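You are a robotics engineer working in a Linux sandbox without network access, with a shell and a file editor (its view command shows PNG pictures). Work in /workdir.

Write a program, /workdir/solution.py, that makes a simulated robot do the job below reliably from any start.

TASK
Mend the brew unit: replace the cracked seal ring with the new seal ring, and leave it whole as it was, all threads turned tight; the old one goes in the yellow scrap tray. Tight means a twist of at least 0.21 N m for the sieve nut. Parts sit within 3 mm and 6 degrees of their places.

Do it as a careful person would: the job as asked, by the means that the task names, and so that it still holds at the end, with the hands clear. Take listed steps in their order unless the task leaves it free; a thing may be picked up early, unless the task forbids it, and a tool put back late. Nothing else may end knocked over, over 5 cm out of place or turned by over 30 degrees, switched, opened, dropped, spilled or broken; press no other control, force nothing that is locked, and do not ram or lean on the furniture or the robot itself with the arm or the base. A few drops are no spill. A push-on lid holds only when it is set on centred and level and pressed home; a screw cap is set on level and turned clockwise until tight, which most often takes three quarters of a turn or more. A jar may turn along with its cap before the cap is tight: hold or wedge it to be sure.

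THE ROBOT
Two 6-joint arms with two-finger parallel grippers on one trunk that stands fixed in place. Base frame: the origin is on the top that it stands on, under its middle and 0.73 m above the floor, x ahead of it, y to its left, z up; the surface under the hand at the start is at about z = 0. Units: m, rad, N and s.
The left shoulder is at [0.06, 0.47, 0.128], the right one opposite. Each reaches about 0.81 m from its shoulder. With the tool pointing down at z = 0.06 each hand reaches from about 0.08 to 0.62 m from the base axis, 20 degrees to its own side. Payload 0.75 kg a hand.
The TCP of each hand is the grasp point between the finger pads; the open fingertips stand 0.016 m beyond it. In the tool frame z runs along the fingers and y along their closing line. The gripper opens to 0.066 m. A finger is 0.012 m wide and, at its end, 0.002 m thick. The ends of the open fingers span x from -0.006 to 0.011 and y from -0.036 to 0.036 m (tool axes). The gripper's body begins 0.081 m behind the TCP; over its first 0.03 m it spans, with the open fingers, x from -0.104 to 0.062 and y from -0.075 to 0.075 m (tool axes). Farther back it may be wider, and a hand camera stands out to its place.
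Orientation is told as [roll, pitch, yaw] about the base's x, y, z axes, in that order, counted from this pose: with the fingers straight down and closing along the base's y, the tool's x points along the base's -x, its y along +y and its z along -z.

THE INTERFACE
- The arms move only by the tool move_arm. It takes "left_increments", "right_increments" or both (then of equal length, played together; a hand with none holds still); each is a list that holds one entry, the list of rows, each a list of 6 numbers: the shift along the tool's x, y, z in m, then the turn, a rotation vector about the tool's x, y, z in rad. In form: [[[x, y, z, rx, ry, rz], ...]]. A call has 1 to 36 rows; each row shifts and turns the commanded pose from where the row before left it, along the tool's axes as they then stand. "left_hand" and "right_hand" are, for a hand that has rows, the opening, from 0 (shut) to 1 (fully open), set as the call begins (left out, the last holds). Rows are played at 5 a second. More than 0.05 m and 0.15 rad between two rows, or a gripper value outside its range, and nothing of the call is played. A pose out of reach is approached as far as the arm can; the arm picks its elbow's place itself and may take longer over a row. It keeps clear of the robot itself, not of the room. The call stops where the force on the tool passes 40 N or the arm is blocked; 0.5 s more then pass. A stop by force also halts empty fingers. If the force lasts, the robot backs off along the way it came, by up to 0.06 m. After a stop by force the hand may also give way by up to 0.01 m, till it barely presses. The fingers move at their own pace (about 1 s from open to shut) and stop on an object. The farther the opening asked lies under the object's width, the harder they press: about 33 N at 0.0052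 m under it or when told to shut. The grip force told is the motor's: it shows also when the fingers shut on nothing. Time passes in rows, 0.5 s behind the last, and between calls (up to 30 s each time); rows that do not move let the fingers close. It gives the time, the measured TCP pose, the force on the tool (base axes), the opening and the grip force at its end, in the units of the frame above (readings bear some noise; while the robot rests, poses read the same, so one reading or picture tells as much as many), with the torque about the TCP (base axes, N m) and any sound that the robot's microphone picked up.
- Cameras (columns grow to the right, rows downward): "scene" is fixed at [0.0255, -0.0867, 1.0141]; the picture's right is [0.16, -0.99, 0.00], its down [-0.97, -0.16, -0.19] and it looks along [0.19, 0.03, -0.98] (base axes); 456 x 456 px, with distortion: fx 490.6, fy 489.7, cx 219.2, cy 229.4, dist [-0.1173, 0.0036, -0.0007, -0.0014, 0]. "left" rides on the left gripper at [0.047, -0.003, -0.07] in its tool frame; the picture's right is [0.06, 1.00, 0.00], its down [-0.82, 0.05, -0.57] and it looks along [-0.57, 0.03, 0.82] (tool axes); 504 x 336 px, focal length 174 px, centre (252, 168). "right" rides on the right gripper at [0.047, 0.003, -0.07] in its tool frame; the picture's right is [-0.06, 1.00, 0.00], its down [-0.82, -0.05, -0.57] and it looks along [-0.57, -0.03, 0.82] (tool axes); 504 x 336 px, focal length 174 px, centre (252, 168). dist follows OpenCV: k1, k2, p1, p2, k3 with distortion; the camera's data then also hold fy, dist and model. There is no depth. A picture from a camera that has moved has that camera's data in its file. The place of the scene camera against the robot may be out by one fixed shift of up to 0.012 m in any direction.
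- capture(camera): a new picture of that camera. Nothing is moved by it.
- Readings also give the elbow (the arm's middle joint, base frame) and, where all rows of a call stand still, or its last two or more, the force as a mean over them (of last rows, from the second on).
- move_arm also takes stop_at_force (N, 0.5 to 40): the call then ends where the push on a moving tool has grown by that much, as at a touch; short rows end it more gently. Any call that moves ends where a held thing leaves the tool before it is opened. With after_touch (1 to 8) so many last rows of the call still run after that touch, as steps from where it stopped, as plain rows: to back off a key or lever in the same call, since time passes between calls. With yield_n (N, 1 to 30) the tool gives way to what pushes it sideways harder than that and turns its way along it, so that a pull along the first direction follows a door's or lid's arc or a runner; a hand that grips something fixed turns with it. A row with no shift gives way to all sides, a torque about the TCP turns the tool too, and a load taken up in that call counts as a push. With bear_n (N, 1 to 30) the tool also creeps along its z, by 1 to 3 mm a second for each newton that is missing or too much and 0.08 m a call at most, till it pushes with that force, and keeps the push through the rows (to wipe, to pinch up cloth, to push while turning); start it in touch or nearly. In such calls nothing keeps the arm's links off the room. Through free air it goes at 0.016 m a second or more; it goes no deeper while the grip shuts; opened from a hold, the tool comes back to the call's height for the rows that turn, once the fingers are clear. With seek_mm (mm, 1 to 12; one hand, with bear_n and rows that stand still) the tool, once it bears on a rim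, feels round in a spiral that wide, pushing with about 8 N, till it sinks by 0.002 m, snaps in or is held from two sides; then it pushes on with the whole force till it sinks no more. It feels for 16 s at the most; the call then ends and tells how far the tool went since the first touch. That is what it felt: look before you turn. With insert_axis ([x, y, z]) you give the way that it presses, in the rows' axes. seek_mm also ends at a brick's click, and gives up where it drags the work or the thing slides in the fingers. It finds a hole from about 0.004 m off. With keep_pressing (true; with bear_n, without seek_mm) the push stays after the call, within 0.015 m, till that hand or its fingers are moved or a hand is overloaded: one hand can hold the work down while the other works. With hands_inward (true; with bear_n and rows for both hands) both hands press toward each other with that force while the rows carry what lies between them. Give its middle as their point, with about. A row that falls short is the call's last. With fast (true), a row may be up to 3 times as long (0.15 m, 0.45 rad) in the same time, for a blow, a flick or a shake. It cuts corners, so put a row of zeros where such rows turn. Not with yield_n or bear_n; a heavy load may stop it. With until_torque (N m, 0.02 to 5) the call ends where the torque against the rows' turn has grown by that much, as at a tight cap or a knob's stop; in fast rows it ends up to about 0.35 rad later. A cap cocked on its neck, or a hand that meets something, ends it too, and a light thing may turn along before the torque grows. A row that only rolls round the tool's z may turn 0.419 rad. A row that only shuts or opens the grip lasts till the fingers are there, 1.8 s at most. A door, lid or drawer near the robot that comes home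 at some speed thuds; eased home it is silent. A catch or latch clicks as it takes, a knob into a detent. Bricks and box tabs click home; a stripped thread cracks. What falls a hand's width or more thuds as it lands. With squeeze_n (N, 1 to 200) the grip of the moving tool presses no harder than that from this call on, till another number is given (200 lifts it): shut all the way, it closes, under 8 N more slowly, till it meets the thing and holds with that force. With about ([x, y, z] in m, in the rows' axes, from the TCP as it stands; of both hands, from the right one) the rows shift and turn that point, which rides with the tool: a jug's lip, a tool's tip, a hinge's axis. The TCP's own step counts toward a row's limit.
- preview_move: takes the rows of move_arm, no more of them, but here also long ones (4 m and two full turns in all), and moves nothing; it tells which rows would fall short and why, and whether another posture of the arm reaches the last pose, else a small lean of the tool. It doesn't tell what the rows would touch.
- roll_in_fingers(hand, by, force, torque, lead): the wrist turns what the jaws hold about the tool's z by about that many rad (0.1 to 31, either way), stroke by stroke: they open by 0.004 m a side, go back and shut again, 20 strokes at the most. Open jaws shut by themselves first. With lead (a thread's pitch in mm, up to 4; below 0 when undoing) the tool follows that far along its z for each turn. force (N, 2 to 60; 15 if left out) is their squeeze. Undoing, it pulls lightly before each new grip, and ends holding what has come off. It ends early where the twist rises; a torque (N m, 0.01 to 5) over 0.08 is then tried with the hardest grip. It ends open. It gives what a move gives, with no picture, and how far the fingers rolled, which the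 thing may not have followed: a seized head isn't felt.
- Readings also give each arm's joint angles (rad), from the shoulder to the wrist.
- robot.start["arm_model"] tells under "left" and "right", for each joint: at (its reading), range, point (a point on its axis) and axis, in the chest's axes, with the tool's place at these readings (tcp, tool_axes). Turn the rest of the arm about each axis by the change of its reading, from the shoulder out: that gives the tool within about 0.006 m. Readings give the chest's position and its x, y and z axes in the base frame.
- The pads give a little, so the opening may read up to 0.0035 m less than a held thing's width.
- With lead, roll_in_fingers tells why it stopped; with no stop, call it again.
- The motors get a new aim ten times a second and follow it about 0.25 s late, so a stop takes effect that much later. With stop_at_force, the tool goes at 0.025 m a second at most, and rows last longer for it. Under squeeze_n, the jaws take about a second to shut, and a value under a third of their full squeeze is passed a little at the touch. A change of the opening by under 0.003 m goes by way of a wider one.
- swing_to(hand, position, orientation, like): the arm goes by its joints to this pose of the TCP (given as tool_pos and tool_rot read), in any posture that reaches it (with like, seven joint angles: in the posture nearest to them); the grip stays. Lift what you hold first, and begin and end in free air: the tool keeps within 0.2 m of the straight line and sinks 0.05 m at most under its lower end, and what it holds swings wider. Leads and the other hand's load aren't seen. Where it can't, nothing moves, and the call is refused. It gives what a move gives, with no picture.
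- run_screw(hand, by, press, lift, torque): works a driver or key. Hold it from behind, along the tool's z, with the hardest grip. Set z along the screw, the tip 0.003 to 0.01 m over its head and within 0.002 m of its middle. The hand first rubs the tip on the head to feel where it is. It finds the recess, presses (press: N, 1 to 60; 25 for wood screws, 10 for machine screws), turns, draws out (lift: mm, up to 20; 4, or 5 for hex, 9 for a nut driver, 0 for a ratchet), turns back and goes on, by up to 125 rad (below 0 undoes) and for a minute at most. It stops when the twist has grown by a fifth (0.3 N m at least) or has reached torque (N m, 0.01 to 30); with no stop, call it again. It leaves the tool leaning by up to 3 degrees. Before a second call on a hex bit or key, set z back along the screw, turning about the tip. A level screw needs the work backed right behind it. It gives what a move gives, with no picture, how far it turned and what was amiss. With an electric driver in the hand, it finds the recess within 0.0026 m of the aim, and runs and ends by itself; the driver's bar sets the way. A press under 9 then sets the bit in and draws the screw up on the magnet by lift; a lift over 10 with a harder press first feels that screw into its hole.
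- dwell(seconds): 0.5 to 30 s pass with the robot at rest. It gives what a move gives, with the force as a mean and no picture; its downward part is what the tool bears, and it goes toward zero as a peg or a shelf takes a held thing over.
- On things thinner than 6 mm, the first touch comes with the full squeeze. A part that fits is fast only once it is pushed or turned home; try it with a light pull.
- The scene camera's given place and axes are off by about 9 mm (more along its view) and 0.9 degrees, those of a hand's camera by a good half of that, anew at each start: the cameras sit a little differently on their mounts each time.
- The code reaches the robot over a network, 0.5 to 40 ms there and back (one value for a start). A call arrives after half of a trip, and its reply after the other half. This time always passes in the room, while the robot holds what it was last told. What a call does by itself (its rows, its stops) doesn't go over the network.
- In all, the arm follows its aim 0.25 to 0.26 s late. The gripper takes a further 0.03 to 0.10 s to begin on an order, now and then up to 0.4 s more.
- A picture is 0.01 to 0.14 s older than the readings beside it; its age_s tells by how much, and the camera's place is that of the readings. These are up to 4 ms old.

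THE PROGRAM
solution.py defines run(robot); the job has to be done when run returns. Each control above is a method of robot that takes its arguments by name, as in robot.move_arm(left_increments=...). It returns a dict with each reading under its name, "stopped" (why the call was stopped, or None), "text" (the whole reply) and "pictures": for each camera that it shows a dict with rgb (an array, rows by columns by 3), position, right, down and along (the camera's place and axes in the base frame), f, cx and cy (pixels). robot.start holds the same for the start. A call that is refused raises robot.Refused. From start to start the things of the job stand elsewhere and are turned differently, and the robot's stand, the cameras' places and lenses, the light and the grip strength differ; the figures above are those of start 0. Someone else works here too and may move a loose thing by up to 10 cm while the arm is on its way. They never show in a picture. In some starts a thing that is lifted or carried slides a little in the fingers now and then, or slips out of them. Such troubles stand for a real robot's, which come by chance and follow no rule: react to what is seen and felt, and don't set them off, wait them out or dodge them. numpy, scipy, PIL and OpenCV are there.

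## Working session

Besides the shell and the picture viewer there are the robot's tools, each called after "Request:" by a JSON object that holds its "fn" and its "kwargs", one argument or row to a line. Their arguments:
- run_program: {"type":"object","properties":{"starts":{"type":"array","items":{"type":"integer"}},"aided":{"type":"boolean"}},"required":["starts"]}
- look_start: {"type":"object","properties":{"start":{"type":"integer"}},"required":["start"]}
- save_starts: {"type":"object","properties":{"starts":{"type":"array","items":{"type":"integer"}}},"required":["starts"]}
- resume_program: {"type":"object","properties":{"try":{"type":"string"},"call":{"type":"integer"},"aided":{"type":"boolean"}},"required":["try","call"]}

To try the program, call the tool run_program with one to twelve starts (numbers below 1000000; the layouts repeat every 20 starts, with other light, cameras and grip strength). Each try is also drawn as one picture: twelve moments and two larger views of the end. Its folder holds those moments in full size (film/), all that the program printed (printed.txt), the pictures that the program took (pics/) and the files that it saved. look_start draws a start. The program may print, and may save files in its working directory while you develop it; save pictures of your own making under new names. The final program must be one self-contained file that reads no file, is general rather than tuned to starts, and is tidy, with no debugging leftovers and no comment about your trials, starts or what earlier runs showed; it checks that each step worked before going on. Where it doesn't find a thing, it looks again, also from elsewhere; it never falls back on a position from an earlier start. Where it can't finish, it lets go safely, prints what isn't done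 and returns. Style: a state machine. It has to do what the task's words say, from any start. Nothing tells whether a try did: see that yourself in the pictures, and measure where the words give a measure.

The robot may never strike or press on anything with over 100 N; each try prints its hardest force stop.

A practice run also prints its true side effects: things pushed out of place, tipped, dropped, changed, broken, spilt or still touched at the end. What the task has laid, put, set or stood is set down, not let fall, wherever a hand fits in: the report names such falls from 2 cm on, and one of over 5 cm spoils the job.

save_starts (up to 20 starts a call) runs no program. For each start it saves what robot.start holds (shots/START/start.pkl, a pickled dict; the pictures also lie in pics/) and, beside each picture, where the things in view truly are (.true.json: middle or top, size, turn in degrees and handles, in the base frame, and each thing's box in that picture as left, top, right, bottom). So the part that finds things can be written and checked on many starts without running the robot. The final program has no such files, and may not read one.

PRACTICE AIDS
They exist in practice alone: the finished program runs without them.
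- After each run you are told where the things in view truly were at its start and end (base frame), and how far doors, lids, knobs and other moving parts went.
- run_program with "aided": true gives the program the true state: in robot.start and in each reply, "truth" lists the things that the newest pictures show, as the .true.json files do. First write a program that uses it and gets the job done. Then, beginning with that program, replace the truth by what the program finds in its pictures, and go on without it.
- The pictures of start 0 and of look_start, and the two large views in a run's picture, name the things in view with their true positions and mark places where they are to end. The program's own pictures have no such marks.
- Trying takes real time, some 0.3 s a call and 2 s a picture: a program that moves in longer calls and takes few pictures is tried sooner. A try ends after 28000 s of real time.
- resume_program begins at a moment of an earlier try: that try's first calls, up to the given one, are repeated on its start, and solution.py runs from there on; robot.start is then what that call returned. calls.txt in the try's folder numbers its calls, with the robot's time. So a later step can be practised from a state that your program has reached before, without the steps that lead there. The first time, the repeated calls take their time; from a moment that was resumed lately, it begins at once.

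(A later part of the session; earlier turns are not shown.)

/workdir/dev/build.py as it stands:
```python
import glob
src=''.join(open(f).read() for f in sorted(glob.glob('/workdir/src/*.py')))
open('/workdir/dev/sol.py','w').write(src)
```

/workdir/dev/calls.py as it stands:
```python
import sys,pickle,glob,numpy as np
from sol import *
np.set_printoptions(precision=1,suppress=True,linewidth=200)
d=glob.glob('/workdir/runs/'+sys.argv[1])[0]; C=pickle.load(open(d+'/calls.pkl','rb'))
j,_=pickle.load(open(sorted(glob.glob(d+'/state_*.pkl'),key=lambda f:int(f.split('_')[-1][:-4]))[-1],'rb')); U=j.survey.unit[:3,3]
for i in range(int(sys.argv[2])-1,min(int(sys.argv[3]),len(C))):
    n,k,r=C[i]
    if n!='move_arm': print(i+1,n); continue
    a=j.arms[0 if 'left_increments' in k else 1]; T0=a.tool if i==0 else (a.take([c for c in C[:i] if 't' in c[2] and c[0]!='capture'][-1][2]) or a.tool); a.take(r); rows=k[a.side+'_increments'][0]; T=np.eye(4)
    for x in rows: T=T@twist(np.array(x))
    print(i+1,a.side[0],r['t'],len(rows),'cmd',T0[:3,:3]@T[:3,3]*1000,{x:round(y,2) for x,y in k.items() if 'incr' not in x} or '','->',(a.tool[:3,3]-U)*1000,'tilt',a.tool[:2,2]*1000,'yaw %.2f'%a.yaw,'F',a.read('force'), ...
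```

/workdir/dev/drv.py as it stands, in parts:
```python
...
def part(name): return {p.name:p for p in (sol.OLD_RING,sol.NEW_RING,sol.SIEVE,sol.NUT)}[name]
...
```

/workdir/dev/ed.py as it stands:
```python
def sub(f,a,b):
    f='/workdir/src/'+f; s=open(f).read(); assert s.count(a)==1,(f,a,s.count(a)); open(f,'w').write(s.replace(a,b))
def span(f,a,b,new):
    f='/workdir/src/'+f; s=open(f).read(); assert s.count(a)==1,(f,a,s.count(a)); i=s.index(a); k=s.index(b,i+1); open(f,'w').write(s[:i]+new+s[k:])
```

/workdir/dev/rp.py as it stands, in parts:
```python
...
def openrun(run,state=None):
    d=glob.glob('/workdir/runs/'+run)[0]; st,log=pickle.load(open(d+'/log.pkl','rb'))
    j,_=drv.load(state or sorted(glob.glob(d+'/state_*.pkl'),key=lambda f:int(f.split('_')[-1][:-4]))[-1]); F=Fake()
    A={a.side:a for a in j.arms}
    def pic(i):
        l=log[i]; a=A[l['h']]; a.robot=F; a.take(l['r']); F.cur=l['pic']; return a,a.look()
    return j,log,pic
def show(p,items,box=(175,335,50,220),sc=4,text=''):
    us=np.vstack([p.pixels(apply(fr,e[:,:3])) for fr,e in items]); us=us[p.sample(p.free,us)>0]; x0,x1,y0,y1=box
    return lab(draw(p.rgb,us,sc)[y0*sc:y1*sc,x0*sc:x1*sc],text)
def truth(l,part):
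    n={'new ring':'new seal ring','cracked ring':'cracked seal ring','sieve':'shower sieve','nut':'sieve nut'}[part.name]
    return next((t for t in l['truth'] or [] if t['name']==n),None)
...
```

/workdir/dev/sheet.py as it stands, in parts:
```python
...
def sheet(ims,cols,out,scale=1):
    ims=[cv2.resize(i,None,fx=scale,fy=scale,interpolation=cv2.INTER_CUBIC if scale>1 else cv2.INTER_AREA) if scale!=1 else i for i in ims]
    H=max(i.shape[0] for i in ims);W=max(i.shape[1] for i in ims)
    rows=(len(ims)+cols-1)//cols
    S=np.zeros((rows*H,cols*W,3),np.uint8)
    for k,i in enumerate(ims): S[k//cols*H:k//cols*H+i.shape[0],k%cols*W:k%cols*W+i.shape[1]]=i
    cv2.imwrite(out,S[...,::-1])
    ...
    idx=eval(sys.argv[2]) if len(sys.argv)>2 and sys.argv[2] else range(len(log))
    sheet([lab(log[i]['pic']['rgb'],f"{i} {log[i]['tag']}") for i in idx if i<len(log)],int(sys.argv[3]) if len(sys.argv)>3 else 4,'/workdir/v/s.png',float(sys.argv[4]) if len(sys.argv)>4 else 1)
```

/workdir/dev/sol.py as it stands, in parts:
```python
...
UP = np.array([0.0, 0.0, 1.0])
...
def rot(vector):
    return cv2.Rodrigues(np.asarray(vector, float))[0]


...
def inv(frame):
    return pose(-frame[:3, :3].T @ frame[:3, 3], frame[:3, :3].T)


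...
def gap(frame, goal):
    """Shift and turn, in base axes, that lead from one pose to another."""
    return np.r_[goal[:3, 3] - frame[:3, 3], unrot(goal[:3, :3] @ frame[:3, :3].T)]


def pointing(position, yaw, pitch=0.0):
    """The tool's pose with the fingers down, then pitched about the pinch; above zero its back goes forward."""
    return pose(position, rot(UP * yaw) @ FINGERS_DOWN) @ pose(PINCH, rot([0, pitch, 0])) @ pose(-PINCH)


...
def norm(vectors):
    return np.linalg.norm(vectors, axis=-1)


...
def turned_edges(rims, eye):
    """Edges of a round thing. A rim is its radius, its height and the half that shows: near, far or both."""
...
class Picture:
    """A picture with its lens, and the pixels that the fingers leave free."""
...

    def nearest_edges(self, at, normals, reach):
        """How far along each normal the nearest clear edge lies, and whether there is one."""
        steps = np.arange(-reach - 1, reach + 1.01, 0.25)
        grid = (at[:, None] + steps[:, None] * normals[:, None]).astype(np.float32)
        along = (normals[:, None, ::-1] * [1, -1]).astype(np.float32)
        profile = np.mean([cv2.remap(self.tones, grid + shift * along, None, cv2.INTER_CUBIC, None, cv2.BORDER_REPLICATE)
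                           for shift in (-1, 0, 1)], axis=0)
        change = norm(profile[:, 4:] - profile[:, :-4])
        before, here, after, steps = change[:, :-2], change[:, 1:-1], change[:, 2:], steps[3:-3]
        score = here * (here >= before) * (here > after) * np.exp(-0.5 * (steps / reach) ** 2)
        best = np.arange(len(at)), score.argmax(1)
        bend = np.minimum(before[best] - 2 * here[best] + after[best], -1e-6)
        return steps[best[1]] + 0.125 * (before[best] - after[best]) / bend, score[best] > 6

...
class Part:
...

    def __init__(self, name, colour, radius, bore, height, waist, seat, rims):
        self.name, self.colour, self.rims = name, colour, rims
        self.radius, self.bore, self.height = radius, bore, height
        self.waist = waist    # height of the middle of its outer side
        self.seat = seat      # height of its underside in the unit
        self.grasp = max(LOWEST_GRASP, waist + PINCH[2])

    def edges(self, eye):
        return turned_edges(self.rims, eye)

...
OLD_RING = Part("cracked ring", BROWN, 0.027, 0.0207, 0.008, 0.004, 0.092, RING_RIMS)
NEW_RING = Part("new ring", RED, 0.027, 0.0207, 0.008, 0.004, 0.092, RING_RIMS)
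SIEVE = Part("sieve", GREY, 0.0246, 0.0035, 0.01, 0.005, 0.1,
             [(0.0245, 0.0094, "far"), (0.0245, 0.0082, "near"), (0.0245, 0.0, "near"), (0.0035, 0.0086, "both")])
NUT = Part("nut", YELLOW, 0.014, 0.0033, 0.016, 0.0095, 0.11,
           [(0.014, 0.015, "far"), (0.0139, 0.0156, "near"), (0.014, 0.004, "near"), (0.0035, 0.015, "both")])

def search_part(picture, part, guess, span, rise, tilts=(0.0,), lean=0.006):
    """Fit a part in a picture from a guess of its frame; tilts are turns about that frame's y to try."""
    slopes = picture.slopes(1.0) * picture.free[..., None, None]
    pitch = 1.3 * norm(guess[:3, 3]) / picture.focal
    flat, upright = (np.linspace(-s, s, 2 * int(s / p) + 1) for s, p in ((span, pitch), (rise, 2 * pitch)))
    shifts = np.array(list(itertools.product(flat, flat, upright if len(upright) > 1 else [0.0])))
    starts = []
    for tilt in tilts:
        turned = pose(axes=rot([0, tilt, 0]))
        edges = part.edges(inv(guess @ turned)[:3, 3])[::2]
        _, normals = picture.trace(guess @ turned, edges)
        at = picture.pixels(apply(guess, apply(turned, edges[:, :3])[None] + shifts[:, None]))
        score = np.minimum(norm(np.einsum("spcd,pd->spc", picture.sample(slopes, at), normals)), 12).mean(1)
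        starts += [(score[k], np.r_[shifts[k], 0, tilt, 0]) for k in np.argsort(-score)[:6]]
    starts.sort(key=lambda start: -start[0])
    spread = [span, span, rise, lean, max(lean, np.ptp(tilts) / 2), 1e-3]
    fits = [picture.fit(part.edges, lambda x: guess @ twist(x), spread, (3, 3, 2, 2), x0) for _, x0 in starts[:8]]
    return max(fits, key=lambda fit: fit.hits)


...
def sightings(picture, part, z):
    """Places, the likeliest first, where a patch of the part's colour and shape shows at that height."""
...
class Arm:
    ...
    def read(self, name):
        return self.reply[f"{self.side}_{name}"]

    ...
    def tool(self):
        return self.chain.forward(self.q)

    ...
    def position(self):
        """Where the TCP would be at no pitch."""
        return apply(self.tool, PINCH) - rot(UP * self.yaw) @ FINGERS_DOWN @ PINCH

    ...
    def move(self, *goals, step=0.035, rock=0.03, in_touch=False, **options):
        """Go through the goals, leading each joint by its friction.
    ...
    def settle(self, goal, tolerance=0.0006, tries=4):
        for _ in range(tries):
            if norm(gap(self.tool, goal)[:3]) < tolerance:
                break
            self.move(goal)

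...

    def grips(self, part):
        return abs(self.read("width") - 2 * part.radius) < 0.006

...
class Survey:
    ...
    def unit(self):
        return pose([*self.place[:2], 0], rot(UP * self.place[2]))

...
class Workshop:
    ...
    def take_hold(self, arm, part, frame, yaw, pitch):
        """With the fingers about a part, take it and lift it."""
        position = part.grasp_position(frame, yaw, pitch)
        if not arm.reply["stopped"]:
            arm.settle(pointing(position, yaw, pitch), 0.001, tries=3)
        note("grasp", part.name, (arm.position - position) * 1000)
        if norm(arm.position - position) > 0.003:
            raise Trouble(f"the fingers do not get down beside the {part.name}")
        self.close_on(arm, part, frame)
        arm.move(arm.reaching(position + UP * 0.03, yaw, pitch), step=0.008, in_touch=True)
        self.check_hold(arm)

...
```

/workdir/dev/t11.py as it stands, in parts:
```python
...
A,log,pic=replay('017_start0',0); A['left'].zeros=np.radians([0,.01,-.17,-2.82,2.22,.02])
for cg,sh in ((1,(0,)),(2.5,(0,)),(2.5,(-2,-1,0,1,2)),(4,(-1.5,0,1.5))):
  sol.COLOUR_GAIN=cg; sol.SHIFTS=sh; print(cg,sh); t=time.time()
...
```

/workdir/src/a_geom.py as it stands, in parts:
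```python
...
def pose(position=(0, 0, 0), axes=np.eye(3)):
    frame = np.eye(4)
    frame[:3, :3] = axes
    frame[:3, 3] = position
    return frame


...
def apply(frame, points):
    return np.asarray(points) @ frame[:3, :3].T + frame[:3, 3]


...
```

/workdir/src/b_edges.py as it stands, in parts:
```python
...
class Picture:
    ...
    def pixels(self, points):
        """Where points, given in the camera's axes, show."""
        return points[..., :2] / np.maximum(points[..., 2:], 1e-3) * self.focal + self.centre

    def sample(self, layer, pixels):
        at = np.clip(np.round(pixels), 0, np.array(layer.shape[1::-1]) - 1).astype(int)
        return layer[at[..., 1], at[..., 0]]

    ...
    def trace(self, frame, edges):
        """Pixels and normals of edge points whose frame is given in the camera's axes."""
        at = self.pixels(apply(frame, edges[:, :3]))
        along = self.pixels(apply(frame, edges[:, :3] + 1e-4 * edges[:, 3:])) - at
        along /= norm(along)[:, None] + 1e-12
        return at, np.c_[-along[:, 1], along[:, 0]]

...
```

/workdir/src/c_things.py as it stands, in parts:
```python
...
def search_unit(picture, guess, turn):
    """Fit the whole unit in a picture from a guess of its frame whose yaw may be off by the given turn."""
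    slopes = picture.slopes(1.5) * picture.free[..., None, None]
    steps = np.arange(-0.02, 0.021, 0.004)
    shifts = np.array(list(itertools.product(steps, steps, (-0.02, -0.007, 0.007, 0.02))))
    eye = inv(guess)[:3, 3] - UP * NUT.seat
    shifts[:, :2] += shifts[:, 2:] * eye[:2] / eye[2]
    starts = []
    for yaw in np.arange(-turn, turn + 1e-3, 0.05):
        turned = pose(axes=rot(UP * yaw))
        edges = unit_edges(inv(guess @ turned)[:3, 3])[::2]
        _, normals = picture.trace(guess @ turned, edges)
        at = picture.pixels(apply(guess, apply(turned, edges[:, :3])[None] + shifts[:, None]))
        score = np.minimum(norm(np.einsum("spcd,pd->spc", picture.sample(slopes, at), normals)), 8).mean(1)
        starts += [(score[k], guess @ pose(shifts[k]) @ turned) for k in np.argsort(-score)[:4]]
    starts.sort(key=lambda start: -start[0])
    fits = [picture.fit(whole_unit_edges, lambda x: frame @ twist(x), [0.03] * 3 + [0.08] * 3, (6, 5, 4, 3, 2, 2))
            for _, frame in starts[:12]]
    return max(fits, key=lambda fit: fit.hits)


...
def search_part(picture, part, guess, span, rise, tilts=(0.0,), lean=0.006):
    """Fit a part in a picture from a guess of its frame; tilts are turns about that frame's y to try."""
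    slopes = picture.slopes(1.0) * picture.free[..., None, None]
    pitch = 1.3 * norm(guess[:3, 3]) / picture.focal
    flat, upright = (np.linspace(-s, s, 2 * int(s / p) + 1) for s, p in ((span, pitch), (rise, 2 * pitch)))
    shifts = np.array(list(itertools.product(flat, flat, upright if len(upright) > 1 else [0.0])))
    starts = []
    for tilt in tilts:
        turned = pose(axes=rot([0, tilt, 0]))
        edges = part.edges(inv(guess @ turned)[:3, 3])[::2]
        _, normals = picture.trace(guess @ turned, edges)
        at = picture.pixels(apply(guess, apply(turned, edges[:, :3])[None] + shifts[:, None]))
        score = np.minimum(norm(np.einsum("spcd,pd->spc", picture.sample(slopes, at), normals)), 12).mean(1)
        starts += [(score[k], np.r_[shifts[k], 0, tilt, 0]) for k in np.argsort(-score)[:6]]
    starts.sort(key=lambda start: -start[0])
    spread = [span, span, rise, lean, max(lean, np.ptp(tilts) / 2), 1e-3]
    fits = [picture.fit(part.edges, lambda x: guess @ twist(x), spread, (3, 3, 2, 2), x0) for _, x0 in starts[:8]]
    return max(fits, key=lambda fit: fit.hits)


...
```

```bash
cd /workdir/dev && python3 build.py && cat > t1.py <<'E'
from rp import *
j,log,pic=openrun('032_start9')
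a,p=pic(10)
j.table.parts.pop(SIEVE,None)
print(sightings(p,SIEVE,0.0), truth(log[10],SIEVE), j.survey.unit[:3,3])
ims=[]
for rise in (0.004,0.002,0.001):
    pl=sightings(p,SIEVE,0.0)[0]
    f=search_part(p,SIEVE,inv(p.camera)@pose(pl),0.006,rise); print(rise,(p.camera@f.frame)[:3,3]*1000,f.hits,f.share)
    ims.append(show(p,[(f.frame,SIEVE.edges(inv(f.frame)[:3,3]))],box=(190,320,90,210),text=str(rise)))
sheet(ims,3,'/workdir/v/s.png')
E
cat sheet.py; python3 t1.py
```

```text
import sys,pickle,cv2,numpy as np
def sheet(ims,cols,out,scale=1):
    ims=[cv2.resize(i,None,fx=scale,fy=scale,interpolation=cv2.INTER_CUBIC if scale>1 else cv2.INTER_AREA) if scale!=1 else i for i in ims]
    H=max(i.shape[0] for i in ims);W=max(i.shape[1] for i in ims)
    rows=(len(ims)+cols-1)//cols
    S=np.zeros((rows*H,cols*W,3),np.uint8)
    for k,i in enumerate(ims): S[k//cols*H:k//cols*H+i.shape[0],k%cols*W:k%cols*W+i.shape[1]]=i
    cv2.imwrite(out,S[...,::-1])
def lab(im,t):
    im=np.ascontiguousarray(im).copy(); cv2.putText(im,t,(3,im.shape[0]-5),0,0.45,(0,0,0),3); cv2.putText(im,t,(3,im.shape[0]-5),0,0.45,(0,255,0),1); return im
if __name__=='__main__':
    st,log=pickle.load(open(sys.argv[1]+'/log.pkl','rb'))
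    idx=eval(sys.argv[2]) if len(sys.argv)>2 and sys.argv[2] else range(len(log))
    sheet([lab(log[i]['pic']['rgb'],f"{i} {log[i]['tag']}") for i in idx if i<len(log)],int(sys.argv[3]) if len(sys.argv)>3 else 4,'/workdir/v/s.png',float(sys.argv[4]) if len(sys.argv)>4 else 1)
[array([0.2, 0.3, 0. ])] {'name': 'shower sieve', 'centre': [0.199, 0.296, 0.005], 'size': [0.049, 0.047, 0.01], 'yaw': -62.0, 'tilt': 0, 'foot_top_z': [0.0, 0.01]} [0.2 0.1 0. ]
0.004 [205.  297.1  -4.7] 65 0.7222222222222222
0.002 [204.9 296.9  -4.4] 66 0.7333333333333333
0.001 [203.8 296.3  -1. ] 66 0.75
```

View /workdir/v/s.png

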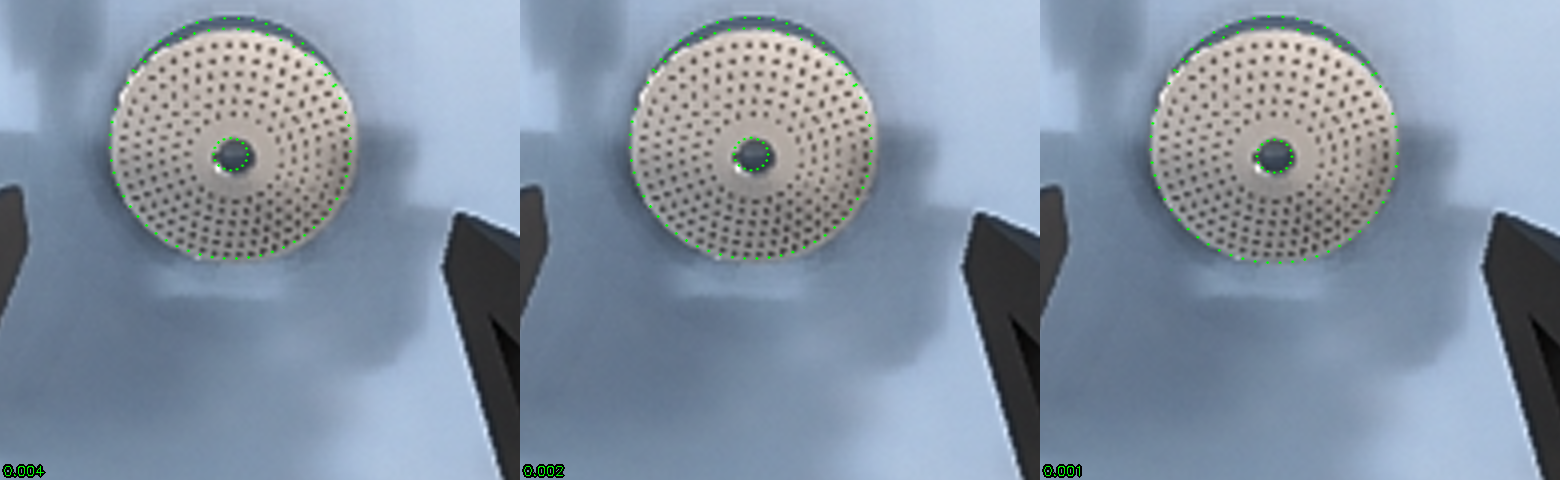

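```bash
cd /workdir/dev && cat > t2.py <<'E'
from rp import *
import sys
P={p.name:p for p in (OLD_RING,NEW_RING,SIEVE,NUT)}
for s in range(10):
    run=f'031_start{s}'
    try: j,log,pic=openrun(run)
    except Exception as e: print(run,e); continue
    out=[]
    for l in open(f'/workdir/runs/{run}/notes.txt'):
        m=re.match(r'c\d+ p(\d+) t\d+ grasp (new ring|cracked ring|sieve|nut)',l)
        if not m: continue
        i=int(m[1]); part=P[m[2]]; a,p=pic(i)
        if a.tool[2,3]>0.1: continue
        pl=sightings(p,part,0.0)
        if not pl: continue
        r=[search_part(p,part,inv(p.camera)@pose(pl[0]),0.006,rise) for rise in (0.004,0.0012)]
        out.append(f"{a.side[0]} {part.name[:3]} "+'/'.join(f"{(p.camera@f.frame)[2,3]*1000:.1f}({f.hits})" for f in r))
    print(s,' | '.join(out[:8]))
E
python3 t2.py
```

```text
031_start0 list index out of range
031_start1 list index out of range
2 r cra 3.0(95)/2.9(94) | l new 0.6(99)/0.6(100) | l new -0.4(93)/-0.4(93) | l sie -0.5(68)/-0.5(67) | l nut -0.7(51)/-0.4(51) | l nut -6.2(42)/-3.7(36)
031_start3 list index out of range
031_start4 list index out of range
5 r cra 2.2(89)/2.0(90) | r new 0.2(93)/0.2(94) | l new -4.6(87)/-4.3(87) | l sie 1.1(69)/1.0(67) | l sie 0.9(62)/0.8(61) | l nut 2.3(53)/1.4(53)
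6 r cra 7.6(92)/6.8(86) | l new -1.9(87)/-1.8(86) | l new -0.9(87)/-1.3(87) | l sie 1.4(68)/1.3(68)
7 
8 r cra 1.5(81)/1.4(82) | r new 1.5(93)/1.4(93) | l new -1.6(95)/-1.5(95)
9 r cra 3.2(89)/3.0(90) | l new 0.5(102)/0.4(101) | l sie -1.2(77)/-1.0(77)
```

```bash
cd /workdir/dev && cat crop.py; python3 crop.py ../runs/032_start9 "[0,1,2,3,4,5,6,7]" 4 4 "205,305,100,200"
```

```text
import sys,pickle
from sheet import *
st,log=pickle.load(open(sys.argv[1]+'/log.pkl','rb')); idx=eval(sys.argv[2]); x0,x1,y0,y1=eval(sys.argv[5]) if len(sys.argv)>5 else (160,350,50,300)
sc=float(sys.argv[4])
sheet([lab(cv2.resize(log[i]['pic']['rgb'][y0:y1,x0:x1],None,fx=sc,fy=sc,interpolation=cv2.INTER_CUBIC),f"{i} {log[i]['tag']}") for i in idx if i<len(log)],int(sys.argv[3]),'/workdir/v/s.png')
```

View /workdir/v/s.png

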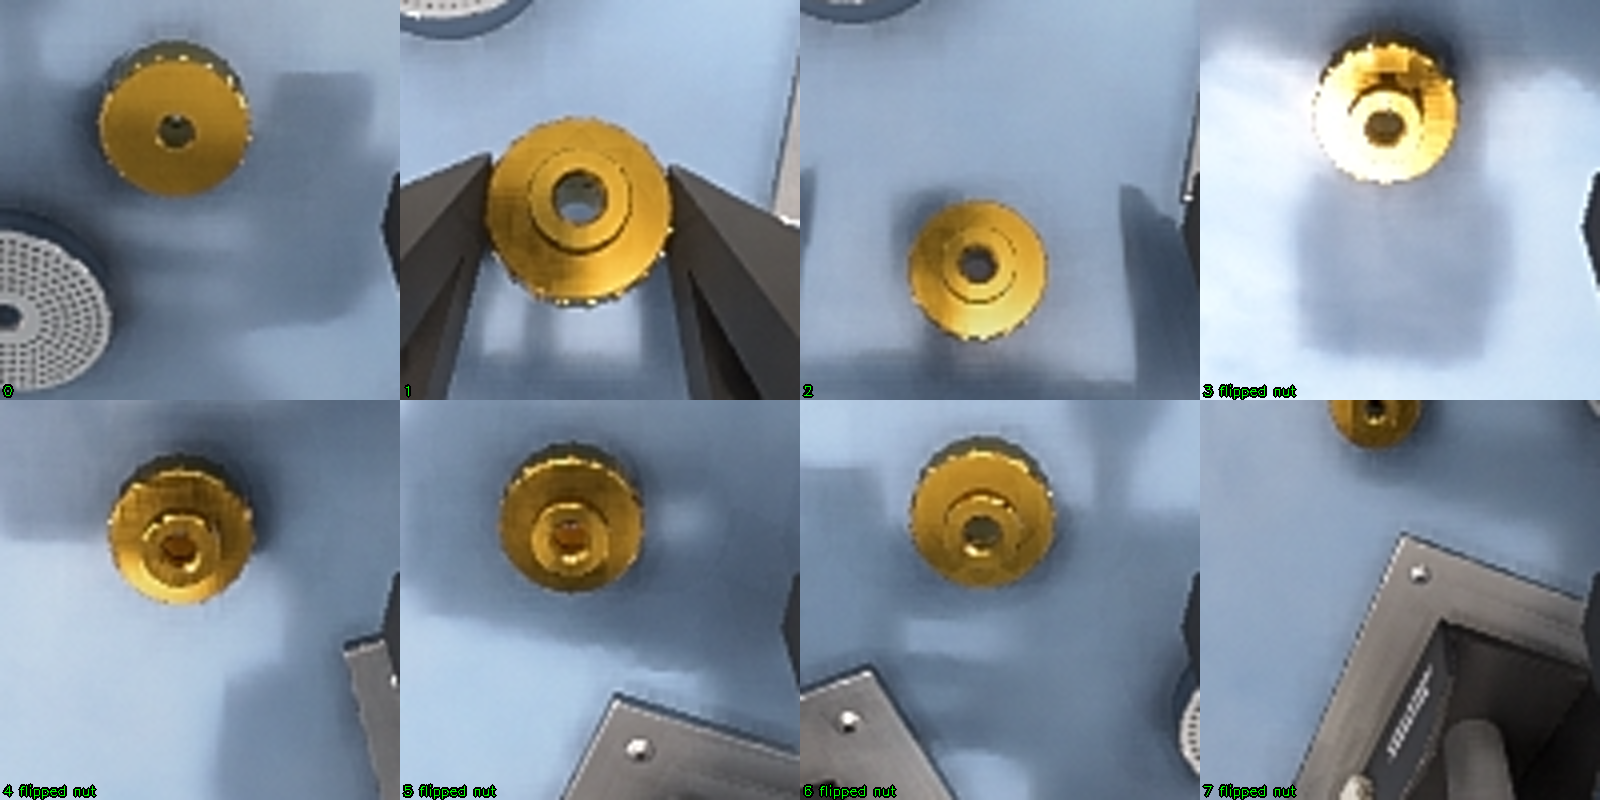

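```bash
cd /workdir/dev && grep -n "grasp\|pick\|set " ../runs/031_start5/notes.txt | cut -c1-170 | head -20; grep -n "grasp\|pick\|set " ../runs/031_start6/notes.txt | cut -c1-170 | head -12
```

```text
30:c79 p12 t156 grasp sieve [0.3 0.5 0.4] 
35:c92 p15 t179 grasp cracked ring [ 0.3 -0.2  0.9] 
38:c101 p17 t194 pick cracked ring [ 112.9 -107.5   -0. ] 3.93 0.03 | old(108, -102, 4, 0)
39:c106 p18 t210 grasp cracked ring [-0.1  0.2  0.5] 
43:c118 p21 t233 pick new ring [  25.4 -270.3   -0. ] 0.04 0.04 
44:c125 p22 t244 grasp new ring [-0.6 -0.5 -0.1] 
47:c134 p24 t258 pick new ring [ 115.9 -110.6    0. ] -1.78 0.04 | new(111, -106, 4, 0)
48:c139 p25 t270 grasp new ring [-0.2  0.5  0.6] 
66:c158 p30 t298 pick sieve [128.5 220.3   0. ] 1.4 0.04 
67:c162 p31 t307 grasp sieve [ 0.5  0.6 -0.1] 
71:c170 p32 t321 pick sieve [126.6 220.7  -0. ] 1.39 0.04 | sieve(121, 230, 5, 0)
72:c175 p33 t330 grasp sieve [ 0.4 -0.2 -0.6] 
90:c190 p38 t352 pick nut [104.7 298.2   0. ] -1.12 0.04 
91:c195 p39 t361 grasp nut [ 0.2 -0.3  0.5] 
28:c80 p13 t155 grasp sieve [ 0.2  0.5 -0.3] 
33:c93 p16 t183 grasp cracked ring [ 0.2 -0.4  0.5] 
36:c103 p18 t202 pick cracked ring [324.1 -35.6  -0. ] 3.32 0.03 | old(329, -17, 4, 0)
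37:c109 p19 t218 grasp cracked ring [ 0.1 -0.2 -0.8] 
41:c121 p22 t240 pick new ring [119.1 139.8  -0. ] -3.69 0.01 
42:c126 p23 t254 grasp new ring [-0.3  0.9 -0. ] 
46:c136 p24 t274 pick new ring [124.8 145.5  -0. ] -3.77 0.01 | new(122, 156, 4, 0)
47:c143 p25 t290 grasp new ring [ 0.6 -0.2  0.7] 
65:c163 p30 t322 pick sieve [206.4 250.3   0. ] -2.58 0.03 
66:c167 p31 t333 grasp sieve [ 0.3  0.1 -0.3] 
```

```bash
cd /workdir && ls runs | tail -3 && wc -l src/*.py && cd dev && python3 calls.py 031_start5 136 141 | cut -c1-190; python3 calls.py 031_start6 105 111 | cut -c1-190; cat ed.py build.py summ.py
```

```text
031_start8
031_start9
032_start9
  124 src/a_geom.py
  171 src/b_edges.py
  269 src/c_things.py
  195 src/d_arm.py
  700 src/e_job.py
 1459 total
136 l 267.2 23 cmd [ -90.3 -429.2 -224.7]  -> [ -47.5 -188.9   52.1] tilt [ 14.6 -63.2] yaw -1.78 F [-1.2, 9.3, -0.7] -0.01 w 0.0659 
137 capture
138 l 268.7 4 cmd [ -2.   -5.4 -23.1]  -> [ -48.8 -194.7   28.5] tilt [  2.8 -39. ] yaw -1.78 F [0.1, 2.6, 1.3] 0.01 w 0.0659 
139 l 270.4 6 cmd [ -0.6   2.8 -16.4]  -> [ -49.4 -193.3   15.3] tilt [  3.3 -37. ] yaw -1.77 F [-0.1, -1.3, 3.3] 0.04 w 0.0659 
140 l 272.1 1 cmd [0. 0. 0.] {'squeeze_n': 200, 'left_hand': 0.0} -> [ -49.3 -193.2   15.2] tilt [  3.7 -35.1] yaw -1.78 F [0.2, -0.4, 5.3] -0.03 w 0.0525 
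141 l 274.2 8 cmd [ 0.5 -0.  50.6]  -> [ -50.  -191.6   48.8] tilt [ 10.1 -74.3] yaw -1.77 F [1.9, -21.5, -1.9] 0.06 w 0.0525 
105 r 212.6 24 cmd [  86.6  284.1 -253.5]  -> [ 112.7 -114.4   53. ] tilt [ -2.8 -19.1] yaw 3.33 F [-7.3, -14.0, -0.2] -0.02 w 0.0661 
106 capture
107 r 214.4 4 cmd [ -0.1   7.3 -12.8]  -> [ 112.7 -106.9   40.6] tilt [-5.7 -0.5] yaw 3.32 F [-6.5, -12.3, -0.9] 0.05 w 0.0661 
108 r 216.2 6 cmd [ -0.9  -3.1 -16.6]  -> [ 113.9 -105.8   26.4] tilt [2.2 0.8] yaw 3.33 F [2.6, 3.6, 3.0] 0.04 w 0.0661 
109 r 217.5 4 cmd [ 1.2  1.4 12.7]  -> [ 113.5 -107.    25.8] tilt [ 2.6 -0.4] yaw 3.32 F [7.8, 13.0, -2.9] 0.01 w 0.0661 
110 r 219.2 1 cmd [0. 0. 0.] {'squeeze_n': 200, 'right_hand': 0.0} -> [ 113.3 -107.3   26. ] tilt [ 2.5 -0.3] yaw 3.32 F [7.4, 14.0, 0.6] -0.04 w 0.0527 
111 r 221.3 8 cmd [ 2.1  3.5 37.9]  -> [ 113.3 -106.8   61.2] tilt [-2.8  0. ] yaw 3.32 F [-1.5, -2.1, -5.6] 0.0 w 0.0527 
def sub(f,a,b):
    f='/workdir/src/'+f; s=open(f).read(); assert s.count(a)==1,(f,a,s.count(a)); open(f,'w').write(s.replace(a,b))
def span(f,a,b,new):
    f='/workdir/src/'+f; s=open(f).read(); assert s.count(a)==1,(f,a,s.count(a)); i=s.index(a); k=s.index(b,i+1); open(f,'w').write(s[:i]+new+s[k:])
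import glob
src=''.join(open(f).read() for f in sorted(glob.glob('/workdir/src/*.py')))
open('/workdir/dev/sol.py','w').write(src)
import sys,glob,re
for d in sorted(glob.glob(f'/workdir/runs/{sys.argv[1]}_start*'),key=lambda d:int(d.split('start')[-1])):
    L=open(d+'/notes.txt').read().split('\n'); print('==',d.split('/')[-1],L[-2][:40])
    for k,l in enumerate(L):
        if 'STATE' in l: st=l.split()[4]
        if re.search(sys.argv[2] if len(sys.argv)>2 else r'TROUBLE|EXC|Error| tight \S',l): print('  ',st,re.sub(' +',' ',l)[:150])
```

```bash
cd /workdir/dev && grep -oh "[a-z]*([-0-9]*, [-0-9]*, [-0-9]*, \(1[0-9][0-9]\|[3-9][0-9]\))" ../runs/0[23]*/notes.txt | sort | uniq -c | head -20
cat > t3.py <<'E'
from rp import *
import sol,sys,inspect,textwrap
data=[]
for run in ['032_start9']+[d.split('/')[-1] for d in sorted(glob.glob('/workdir/runs/03[01]_start*'))]:
    try: j,log,pic=openrun(run)
    except Exception as e: continue
    for i,l in enumerate(log):
        t=truth(l,SIEVE)
        if not t or t['centre'][2]>0.007: continue
        try: a,p=pic(i)
        except Exception: continue
        if a.tool[2,3]>0.1 or norm((a.tool[:3,3]-t['centre'])[:2])>0.04: continue
        pl=[s for s in sightings(p,SIEVE,0.0) if norm((s-t['centre'])[:2])<0.03]
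        if pl: data.append((run,i,p,pl[0]))
print(len(data))
src=textwrap.dedent(inspect.getsource(Picture.nearest_edges))
for sh in ('(-1, 0, 1)','(-2,-1,0,1,2)','(-3,-1.5,0,1.5,3)'):
    ns=dict(vars(sol)); exec(src.replace('(-1, 0, 1)',sh),ns); Picture.nearest_edges=ns['nearest_edges']
    r=[(p,search_part(p,SIEVE,inv(p.camera)@pose(pl),0.006,0.004)) for _,_,p,pl in data]
    print(sh,' '.join(f"{(p.camera@f.frame)[2,3]*1000:.1f}({f.share:.2f})" for p,f in r))
E
python3 t3.py
```

```text
      1 nut(124, 250, 8, 180)
      1 nut(130, 250, 48, 179)
      1 nut(208, 302, 8, 180)
      1 nut(309, 140, 128, 179)
      1 nut(309, 140, 134, 180)
      1 nut(309, 142, 139, 179)
      3 nut(310, 140, 118, 180)
      1 nut(310, 140, 135, 179)
      4 nut(310, 141, 118, 180)
      4 nut(311, 140, 118, 180)
20
(-1, 0, 1) -4.7(0.72) 0.3(0.77) -0.5(0.76) -1.3(0.74) -0.7(0.81) -1.9(0.73) -1.6(0.76) -0.8(0.86) -0.2(0.85) 1.5(0.74) -0.7(0.76) -0.5(0.80) 1.3(0.77) 1.1(0.81) 0.9(0.73) 1.2(0.74) 1.4(0.80) -1.1(0.81) -0.8(0.86) -1.2(0.87)
(-2,-1,0,1,2) -4.8(0.71) 0.1(0.81) -0.1(0.85) -1.3(0.78) -0.7(0.84) -5.2(0.66) -6.1(0.59) -0.9(0.88) -0.2(0.88) 1.4(0.77) -0.8(0.76) -0.6(0.81) 1.4(0.80) 0.8(0.80) 0.8(0.75) 1.1(0.78) 1.4(0.79) -1.3(0.78) -0.9(0.82) -0.9(0.92)
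(-3,-1.5,0,1.5,3) -1.5(0.80) 0.1(0.83) -0.5(0.86) -1.5(0.74) -0.9(0.82) -2.1(0.74) -1.9(0.77) -0.9(0.88) -0.4(0.89) 1.3(0.77) -0.9(0.71) -0.6(0.81) 1.2(0.81) 0.6(0.71) 0.6(0.66) 1.0(0.81) 1.3(0.80) -1.4(0.83) -1.2(0.84) -1.2(0.91)
```

```bash
cd /workdir/dev && python3 - <<'E'
from ed import *
span('c_things.py','    shifts = np.array(list(itertools.product(flat, flat, upright','    starts.sort(key=lambda start: -start[0])\n    spread','''    shifts = np.array(list(itertools.product(upright if len(upright) > 1 else [0.0], flat, flat)))[:, ::-1]
    starts = []
    for tilt in tilts:
        turned = pose(axes=rot([0, tilt, 0]))
        edges = part.edges(inv(guess @ turned)[:3, 3])[::2]
        _, normals = picture.trace(guess @ turned, edges)
        for level in shifts.reshape(-1, len(flat) ** 2, 3):
            at = picture.pixels(apply(guess, apply(turned, edges[:, :3])[None] + level[:, None]))
            score = np.minimum(norm(np.einsum("spcd,pd->spc", picture.sample(slopes, at), normals)), 12).mean(1)
            starts.append((score.max(), np.r_[level[score.argmax()], 0, tilt, 0]))
''')
E
python3 build.py; python3 t3.py
```

```text
20
(-1, 0, 1) -4.7(0.72) 0.3(0.77) -0.5(0.76) -1.1(0.81) -0.7(0.81) -1.8(0.76) -1.7(0.72) -0.8(0.86) -0.2(0.84) 1.5(0.74) -0.7(0.76) -0.5(0.79) 1.3(0.77) 1.1(0.81) 0.9(0.73) 1.2(0.74) 1.4(0.80) -1.1(0.81) -0.8(0.86) -1.2(0.87)
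(-2,-1,0,1,2) -4.8(0.71) 0.1(0.81) -0.1(0.85) -1.2(0.82) -0.7(0.84) -5.2(0.66) -5.8(0.57) -0.9(0.88) -0.2(0.88) 1.4(0.77) -0.8(0.76) -0.6(0.81) 1.4(0.80) 0.8(0.80) 0.8(0.75) 1.1(0.78) 1.4(0.79) -1.3(0.78) -0.9(0.82) -0.9(0.92)
(-3,-1.5,0,1.5,3) -1.5(0.81) 0.1(0.84) -0.5(0.86) -1.5(0.75) -0.9(0.82) -2.0(0.79) -1.9(0.77) -0.9(0.88) -0.4(0.89) 1.3(0.77) -0.9(0.72) -0.6(0.81) 1.2(0.81) 0.6(0.71) 0.6(0.66) 1.0(0.81) 1.3(0.80) -1.4(0.83) -1.2(0.84) -1.2(0.91)
```

```bash
cd /workdir/dev && for r in "(2, 2, 2, 2)" "(1.5, 1.5, 1.5, 1.5)" "(2, 1.5, 1.5, 1.5)"; do python3 build.py; sed -i "s/spread, (3, 3, 2, 2), x0/spread, $r, x0/" sol.py; echo $r; python3 t3.py | tail -3; done; python3 build.py
```

```text
(2, 2, 2, 2)
(-1, 0, 1) -1.2(0.75) 0.5(0.77) -0.1(0.79) -1.1(0.82) -1.0(0.79) -1.8(0.77) -1.6(0.76) -0.8(0.87) -0.2(0.85) 1.5(0.74) -0.7(0.76) -0.5(0.79) 1.5(0.82) 1.3(0.84) 1.0(0.76) 1.2(0.74) 1.4(0.80) -1.0(0.82) -0.8(0.86) -1.1(0.84)
(-2,-1,0,1,2) -1.2(0.76) 0.4(0.84) -0.0(0.85) -1.1(0.85) -0.7(0.84) -1.8(0.80) -1.7(0.74) -0.9(0.88) -0.2(0.88) 1.4(0.77) -0.8(0.76) -0.6(0.80) 1.4(0.82) 1.1(0.87) 1.0(0.78) 1.1(0.79) 1.4(0.79) -1.3(0.78) -0.9(0.82) -0.9(0.92)
(-3,-1.5,0,1.5,3) -1.5(0.82) 0.2(0.86) -0.3(0.86) -1.3(0.81) -1.0(0.84) -2.0(0.79) -1.9(0.80) -0.9(0.87) -0.4(0.86) 1.3(0.77) -0.9(0.72) -0.6(0.81) 1.3(0.82) 1.0(0.85) 0.9(0.74) 1.0(0.81) 1.3(0.80) -1.4(0.83) -1.2(0.84) -1.2(0.91)
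(1.5, 1.5, 1.5, 1.5)
(-1, 0, 1) -1.1(0.80) 0.8(0.90) 0.2(0.88) -0.4(0.89) -0.3(0.89) -1.6(0.91) -1.3(0.88) -0.8(0.88) -0.1(0.90) 1.8(0.88) -0.7(0.92) -0.5(0.89) 1.7(0.94) 1.3(0.96) 1.3(0.91) 1.3(0.79) 1.4(0.86) -0.9(0.84) -0.7(0.86) -0.9(0.92)
(-2,-1,0,1,2) -1.1(0.83) 0.8(0.88) 0.2(0.89) -0.4(0.88) -0.4(0.91) -1.6(0.93) -1.4(0.91) -0.8(0.90) -0.2(0.93) 1.7(0.92) -0.7(0.91) -0.5(0.93) 1.7(0.96) 1.2(0.96) 1.1(0.91) 1.2(0.80) 1.3(0.89) -1.1(0.80) -0.9(0.91) -0.8(0.91)
(-3,-1.5,0,1.5,3) -1.4(0.83) 0.6(0.90) -0.0(0.91) -0.5(0.87) -0.6(0.92) -1.9(0.91) -1.7(0.92) -0.8(0.90) -0.3(0.92) 1.5(0.94) -0.9(0.82) -0.6(0.92) 1.4(0.95) 1.1(0.92) 1.1(0.86) 1.1(0.82) 1.2(0.92) -1.2(0.81) -1.2(0.91) -1.1(0.94)
(2, 1.5, 1.5, 1.5)
(-1, 0, 1) -1.0(0.80) 0.9(0.88) 0.2(0.88) -0.4(0.89) -0.3(0.91) -1.6(0.91) -1.4(0.90) -0.8(0.88) -0.2(0.91) 1.8(0.88) -0.7(0.91) -0.5(0.89) 1.6(0.92) 1.3(0.96) 1.3(0.89) 1.3(0.78) 1.4(0.86) -0.9(0.84) -0.7(0.86) -0.9(0.92)
(-2,-1,0,1,2) -1.1(0.83) 0.7(0.88) 0.2(0.89) -0.4(0.88) -0.4(0.91) -1.6(0.93) -1.4(0.91) -0.8(0.90) -0.2(0.93) 1.7(0.92) -0.7(0.92) -0.5(0.93) 1.7(0.96) 1.2(0.96) 1.1(0.91) 1.2(0.80) 1.4(0.86) -1.0(0.80) -0.8(0.91) -0.8(0.91)
(-3,-1.5,0,1.5,3) -1.3(0.83) 0.5(0.90) -0.0(0.91) -0.7(0.86) -0.6(0.92) -1.9(0.90) -1.7(0.92) -0.8(0.90) -0.3(0.92) 1.5(0.94) -0.9(0.84) -0.6(0.91) 1.4(0.95) 1.1(0.92) 1.1(0.87) 1.1(0.84) 1.2(0.92) -1.2(0.81) -1.2(0.92) -1.1(0.93)
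```

```bash
cd /workdir/dev && python3 - <<'E'
from ed import *
sub('c_things.py','spread, (3, 3, 2, 2), x0','spread, (2, 2, 2, 2), x0')
sub('c_things.py','''waist, seat, rims):
        self.name, self.colour, self.rims = name, colour, rims
''','''waist, seat, rims, rims_below=None):
        self.name, self.colour = name, colour
        self.rims, self.rims_below = rims, rims_below    # as seen from above and, if it has a wrong side, from below
''')
sub('c_things.py','return turned_edges(self.rims, eye)','return turned_edges(self.rims_below if self.rims_below and eye[2] < self.waist else self.rims, eye)')
sub('c_things.py','''(0.0035, 0.015, "both")])''','''(0.0035, 0.015, "both")],
           [(0.014, 0.005, "far"), (0.0139, 0.0044, "near"), (0.014, 0.0155, "near"), (0.0035, 0.0008, "both"),
            (0.0077, 0.0004, "both")])''')
sub('d_arm.py','''            if norm(gap(self.tool, goal)[:3]) < tolerance:
                break
''','''            if norm(gap(self.tool, goal)[:3]) < tolerance or self.bears():
                break
''')
sub('d_arm.py','''    def grips(self, part):''','''    def bears(self):
        """Whether the hand presses down on something."""
        return bool(self.reply["stopped"]) or self.read("force")[2] > 14

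    def grips(self, part):''')
sub('e_job.py','''        if not arm.reply["stopped"]:
            arm.settle(pointing(position, yaw, pitch), 0.001, tries=3)
''','''        arm.settle(pointing(position, yaw, pitch), 0.001, tries=3)
        if arm.bears() and arm.position[2] < position[2] + 0.004:
            position[2] = arm.position[2] + 0.002
            arm.move(pointing(position, yaw, pitch), in_touch=True)
''')
E
python3 build.py
cat > t4.py <<'E'
from rp import *
import sol,sys
data=[]
for run in ['032_start9']+[d.split('/')[-1] for d in sorted(glob.glob('/workdir/runs/03[01]_start*'))]:
    try: j,log,pic=openrun(run)
    except Exception as e: continue
    for i,l in enumerate(log):
        t=truth(l,NUT)
        if not t or t['centre'][2]>0.02: continue
        try: a,p=pic(i)
        except Exception: continue
        if a.tool[2,3]>0.17 or norm((a.tool[:3,3]-t['centre'])[:2])>0.04: continue
        pl=[s for s in sightings(p,NUT,0.0) if norm((s-t['centre'])[:2])<0.03]
        if pl: data.append((run,i,p,pl[0],t['tilt'],a.tool[2,3]))
        else: print('not sighted',run,i)
FL=pose(UP*NUT.height,rot([np.pi,0,0]))
ims=[]
for run,i,p,pl,t,z in data:
    u,f=(search_part(p,NUT,inv(p.camera)@pose(pl)@T,0.006,0.004) for T in (np.eye(4),FL))
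    print(run,i,t,round(z,2),'up',u.hits,round(u.share,2),round((p.camera@u.frame)[2,3]*1000,1),'flip',f.hits,round(f.share,2),round((p.camera@f.frame)[2,3]*1000-16,1),round(f.hits/u.hits,2))
    if t>90:
        c=p.pixels(f.frame[:3,3]).astype(int); ims.append(show(p,[(f.frame,NUT.edges(inv(f.frame)[:3,3]))],box=(c[0]-30,c[0]+30,c[1]-30,c[1]+30),sc=6,text=str(i)))
sheet(ims,4,'/workdir/v/s.png')
E
python3 t4.py
```

```text
032_start9 0 0 0.06 up 53 0.85 -1.0 flip 42 0.52 3.6 0.79
032_start9 2 180 0.05 up 42 0.75 -5.1 flip 49 0.65 -3.3 1.17
032_start9 3 180 0.06 up 46 0.72 -5.5 flip 63 0.77 -0.5 1.37
032_start9 4 180 0.06 up 43 0.67 -5.4 flip 71 0.86 -1.3 1.65
032_start9 5 180 0.06 up 49 0.77 -7.0 flip 71 0.86 -3.4 1.45
032_start9 6 180 0.06 up 42 0.67 -4.2 flip 67 0.82 -1.0 1.6
032_start9 7 180 0.16 up 47 0.75 -6.9 flip 60 0.73 -4.4 1.28
030_start1 12 0 0.06 up 55 0.89 -0.6 flip 48 0.59 3.4 0.87
030_start1 35 0 0.06 up 53 0.84 0.4 flip 51 0.62 4.8 0.96
030_start2 12 0 0.06 up 54 0.86 -1.0 flip 48 0.59 3.7 0.89
030_start2 33 0 0.06 up 57 0.9 -2.0 flip 47 0.57 1.7 0.82
030_start3 12 0 0.06 up 53 0.85 -1.0 flip 47 0.58 3.3 0.89
030_start3 35 0 0.06 up 58 0.92 -0.5 flip 49 0.6 3.2 0.84
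030_start4 12 0 0.06 up 55 0.87 -2.9 flip 44 0.53 1.8 0.8
030_start4 35 0 0.06 up 51 0.82 -4.1 flip 38 0.47 0.6 0.75
030_start5 12 0 0.06 up 59 0.94 0.7 flip 46 0.56 5.1 0.78
030_start6 11 0 0.06 up 33 0.89 2.1 flip 30 0.65 2.6 0.91
031_start2 12 0 0.06 up 52 0.85 -1.3 flip 40 0.5 2.5 0.77
031_start2 42 0 0.06 up 51 0.82 -0.7 flip 43 0.53 3.5 0.84
031_start2 44 180 0.06 up 42 0.68 -6.2 flip 67 0.83 -2.1 1.6
031_start5 39 0 0.06 up 56 0.88 2.1 flip 54 0.65 6.8 0.96
031_start6 12 0 0.06 up 58 0.95 -0.4 flip 46 0.57 3.7 0.79
031_start7 12 0 0.06 up 55 0.87 -1.2 flip 51 0.62 3.2 0.93
031_start8 12 0 0.06 up 51 0.81 -1.2 flip 48 0.59 2.7 0.94
031_start9 12 0 0.06 up 58 0.89 -0.7 flip 54 0.66 3.3 0.93
```

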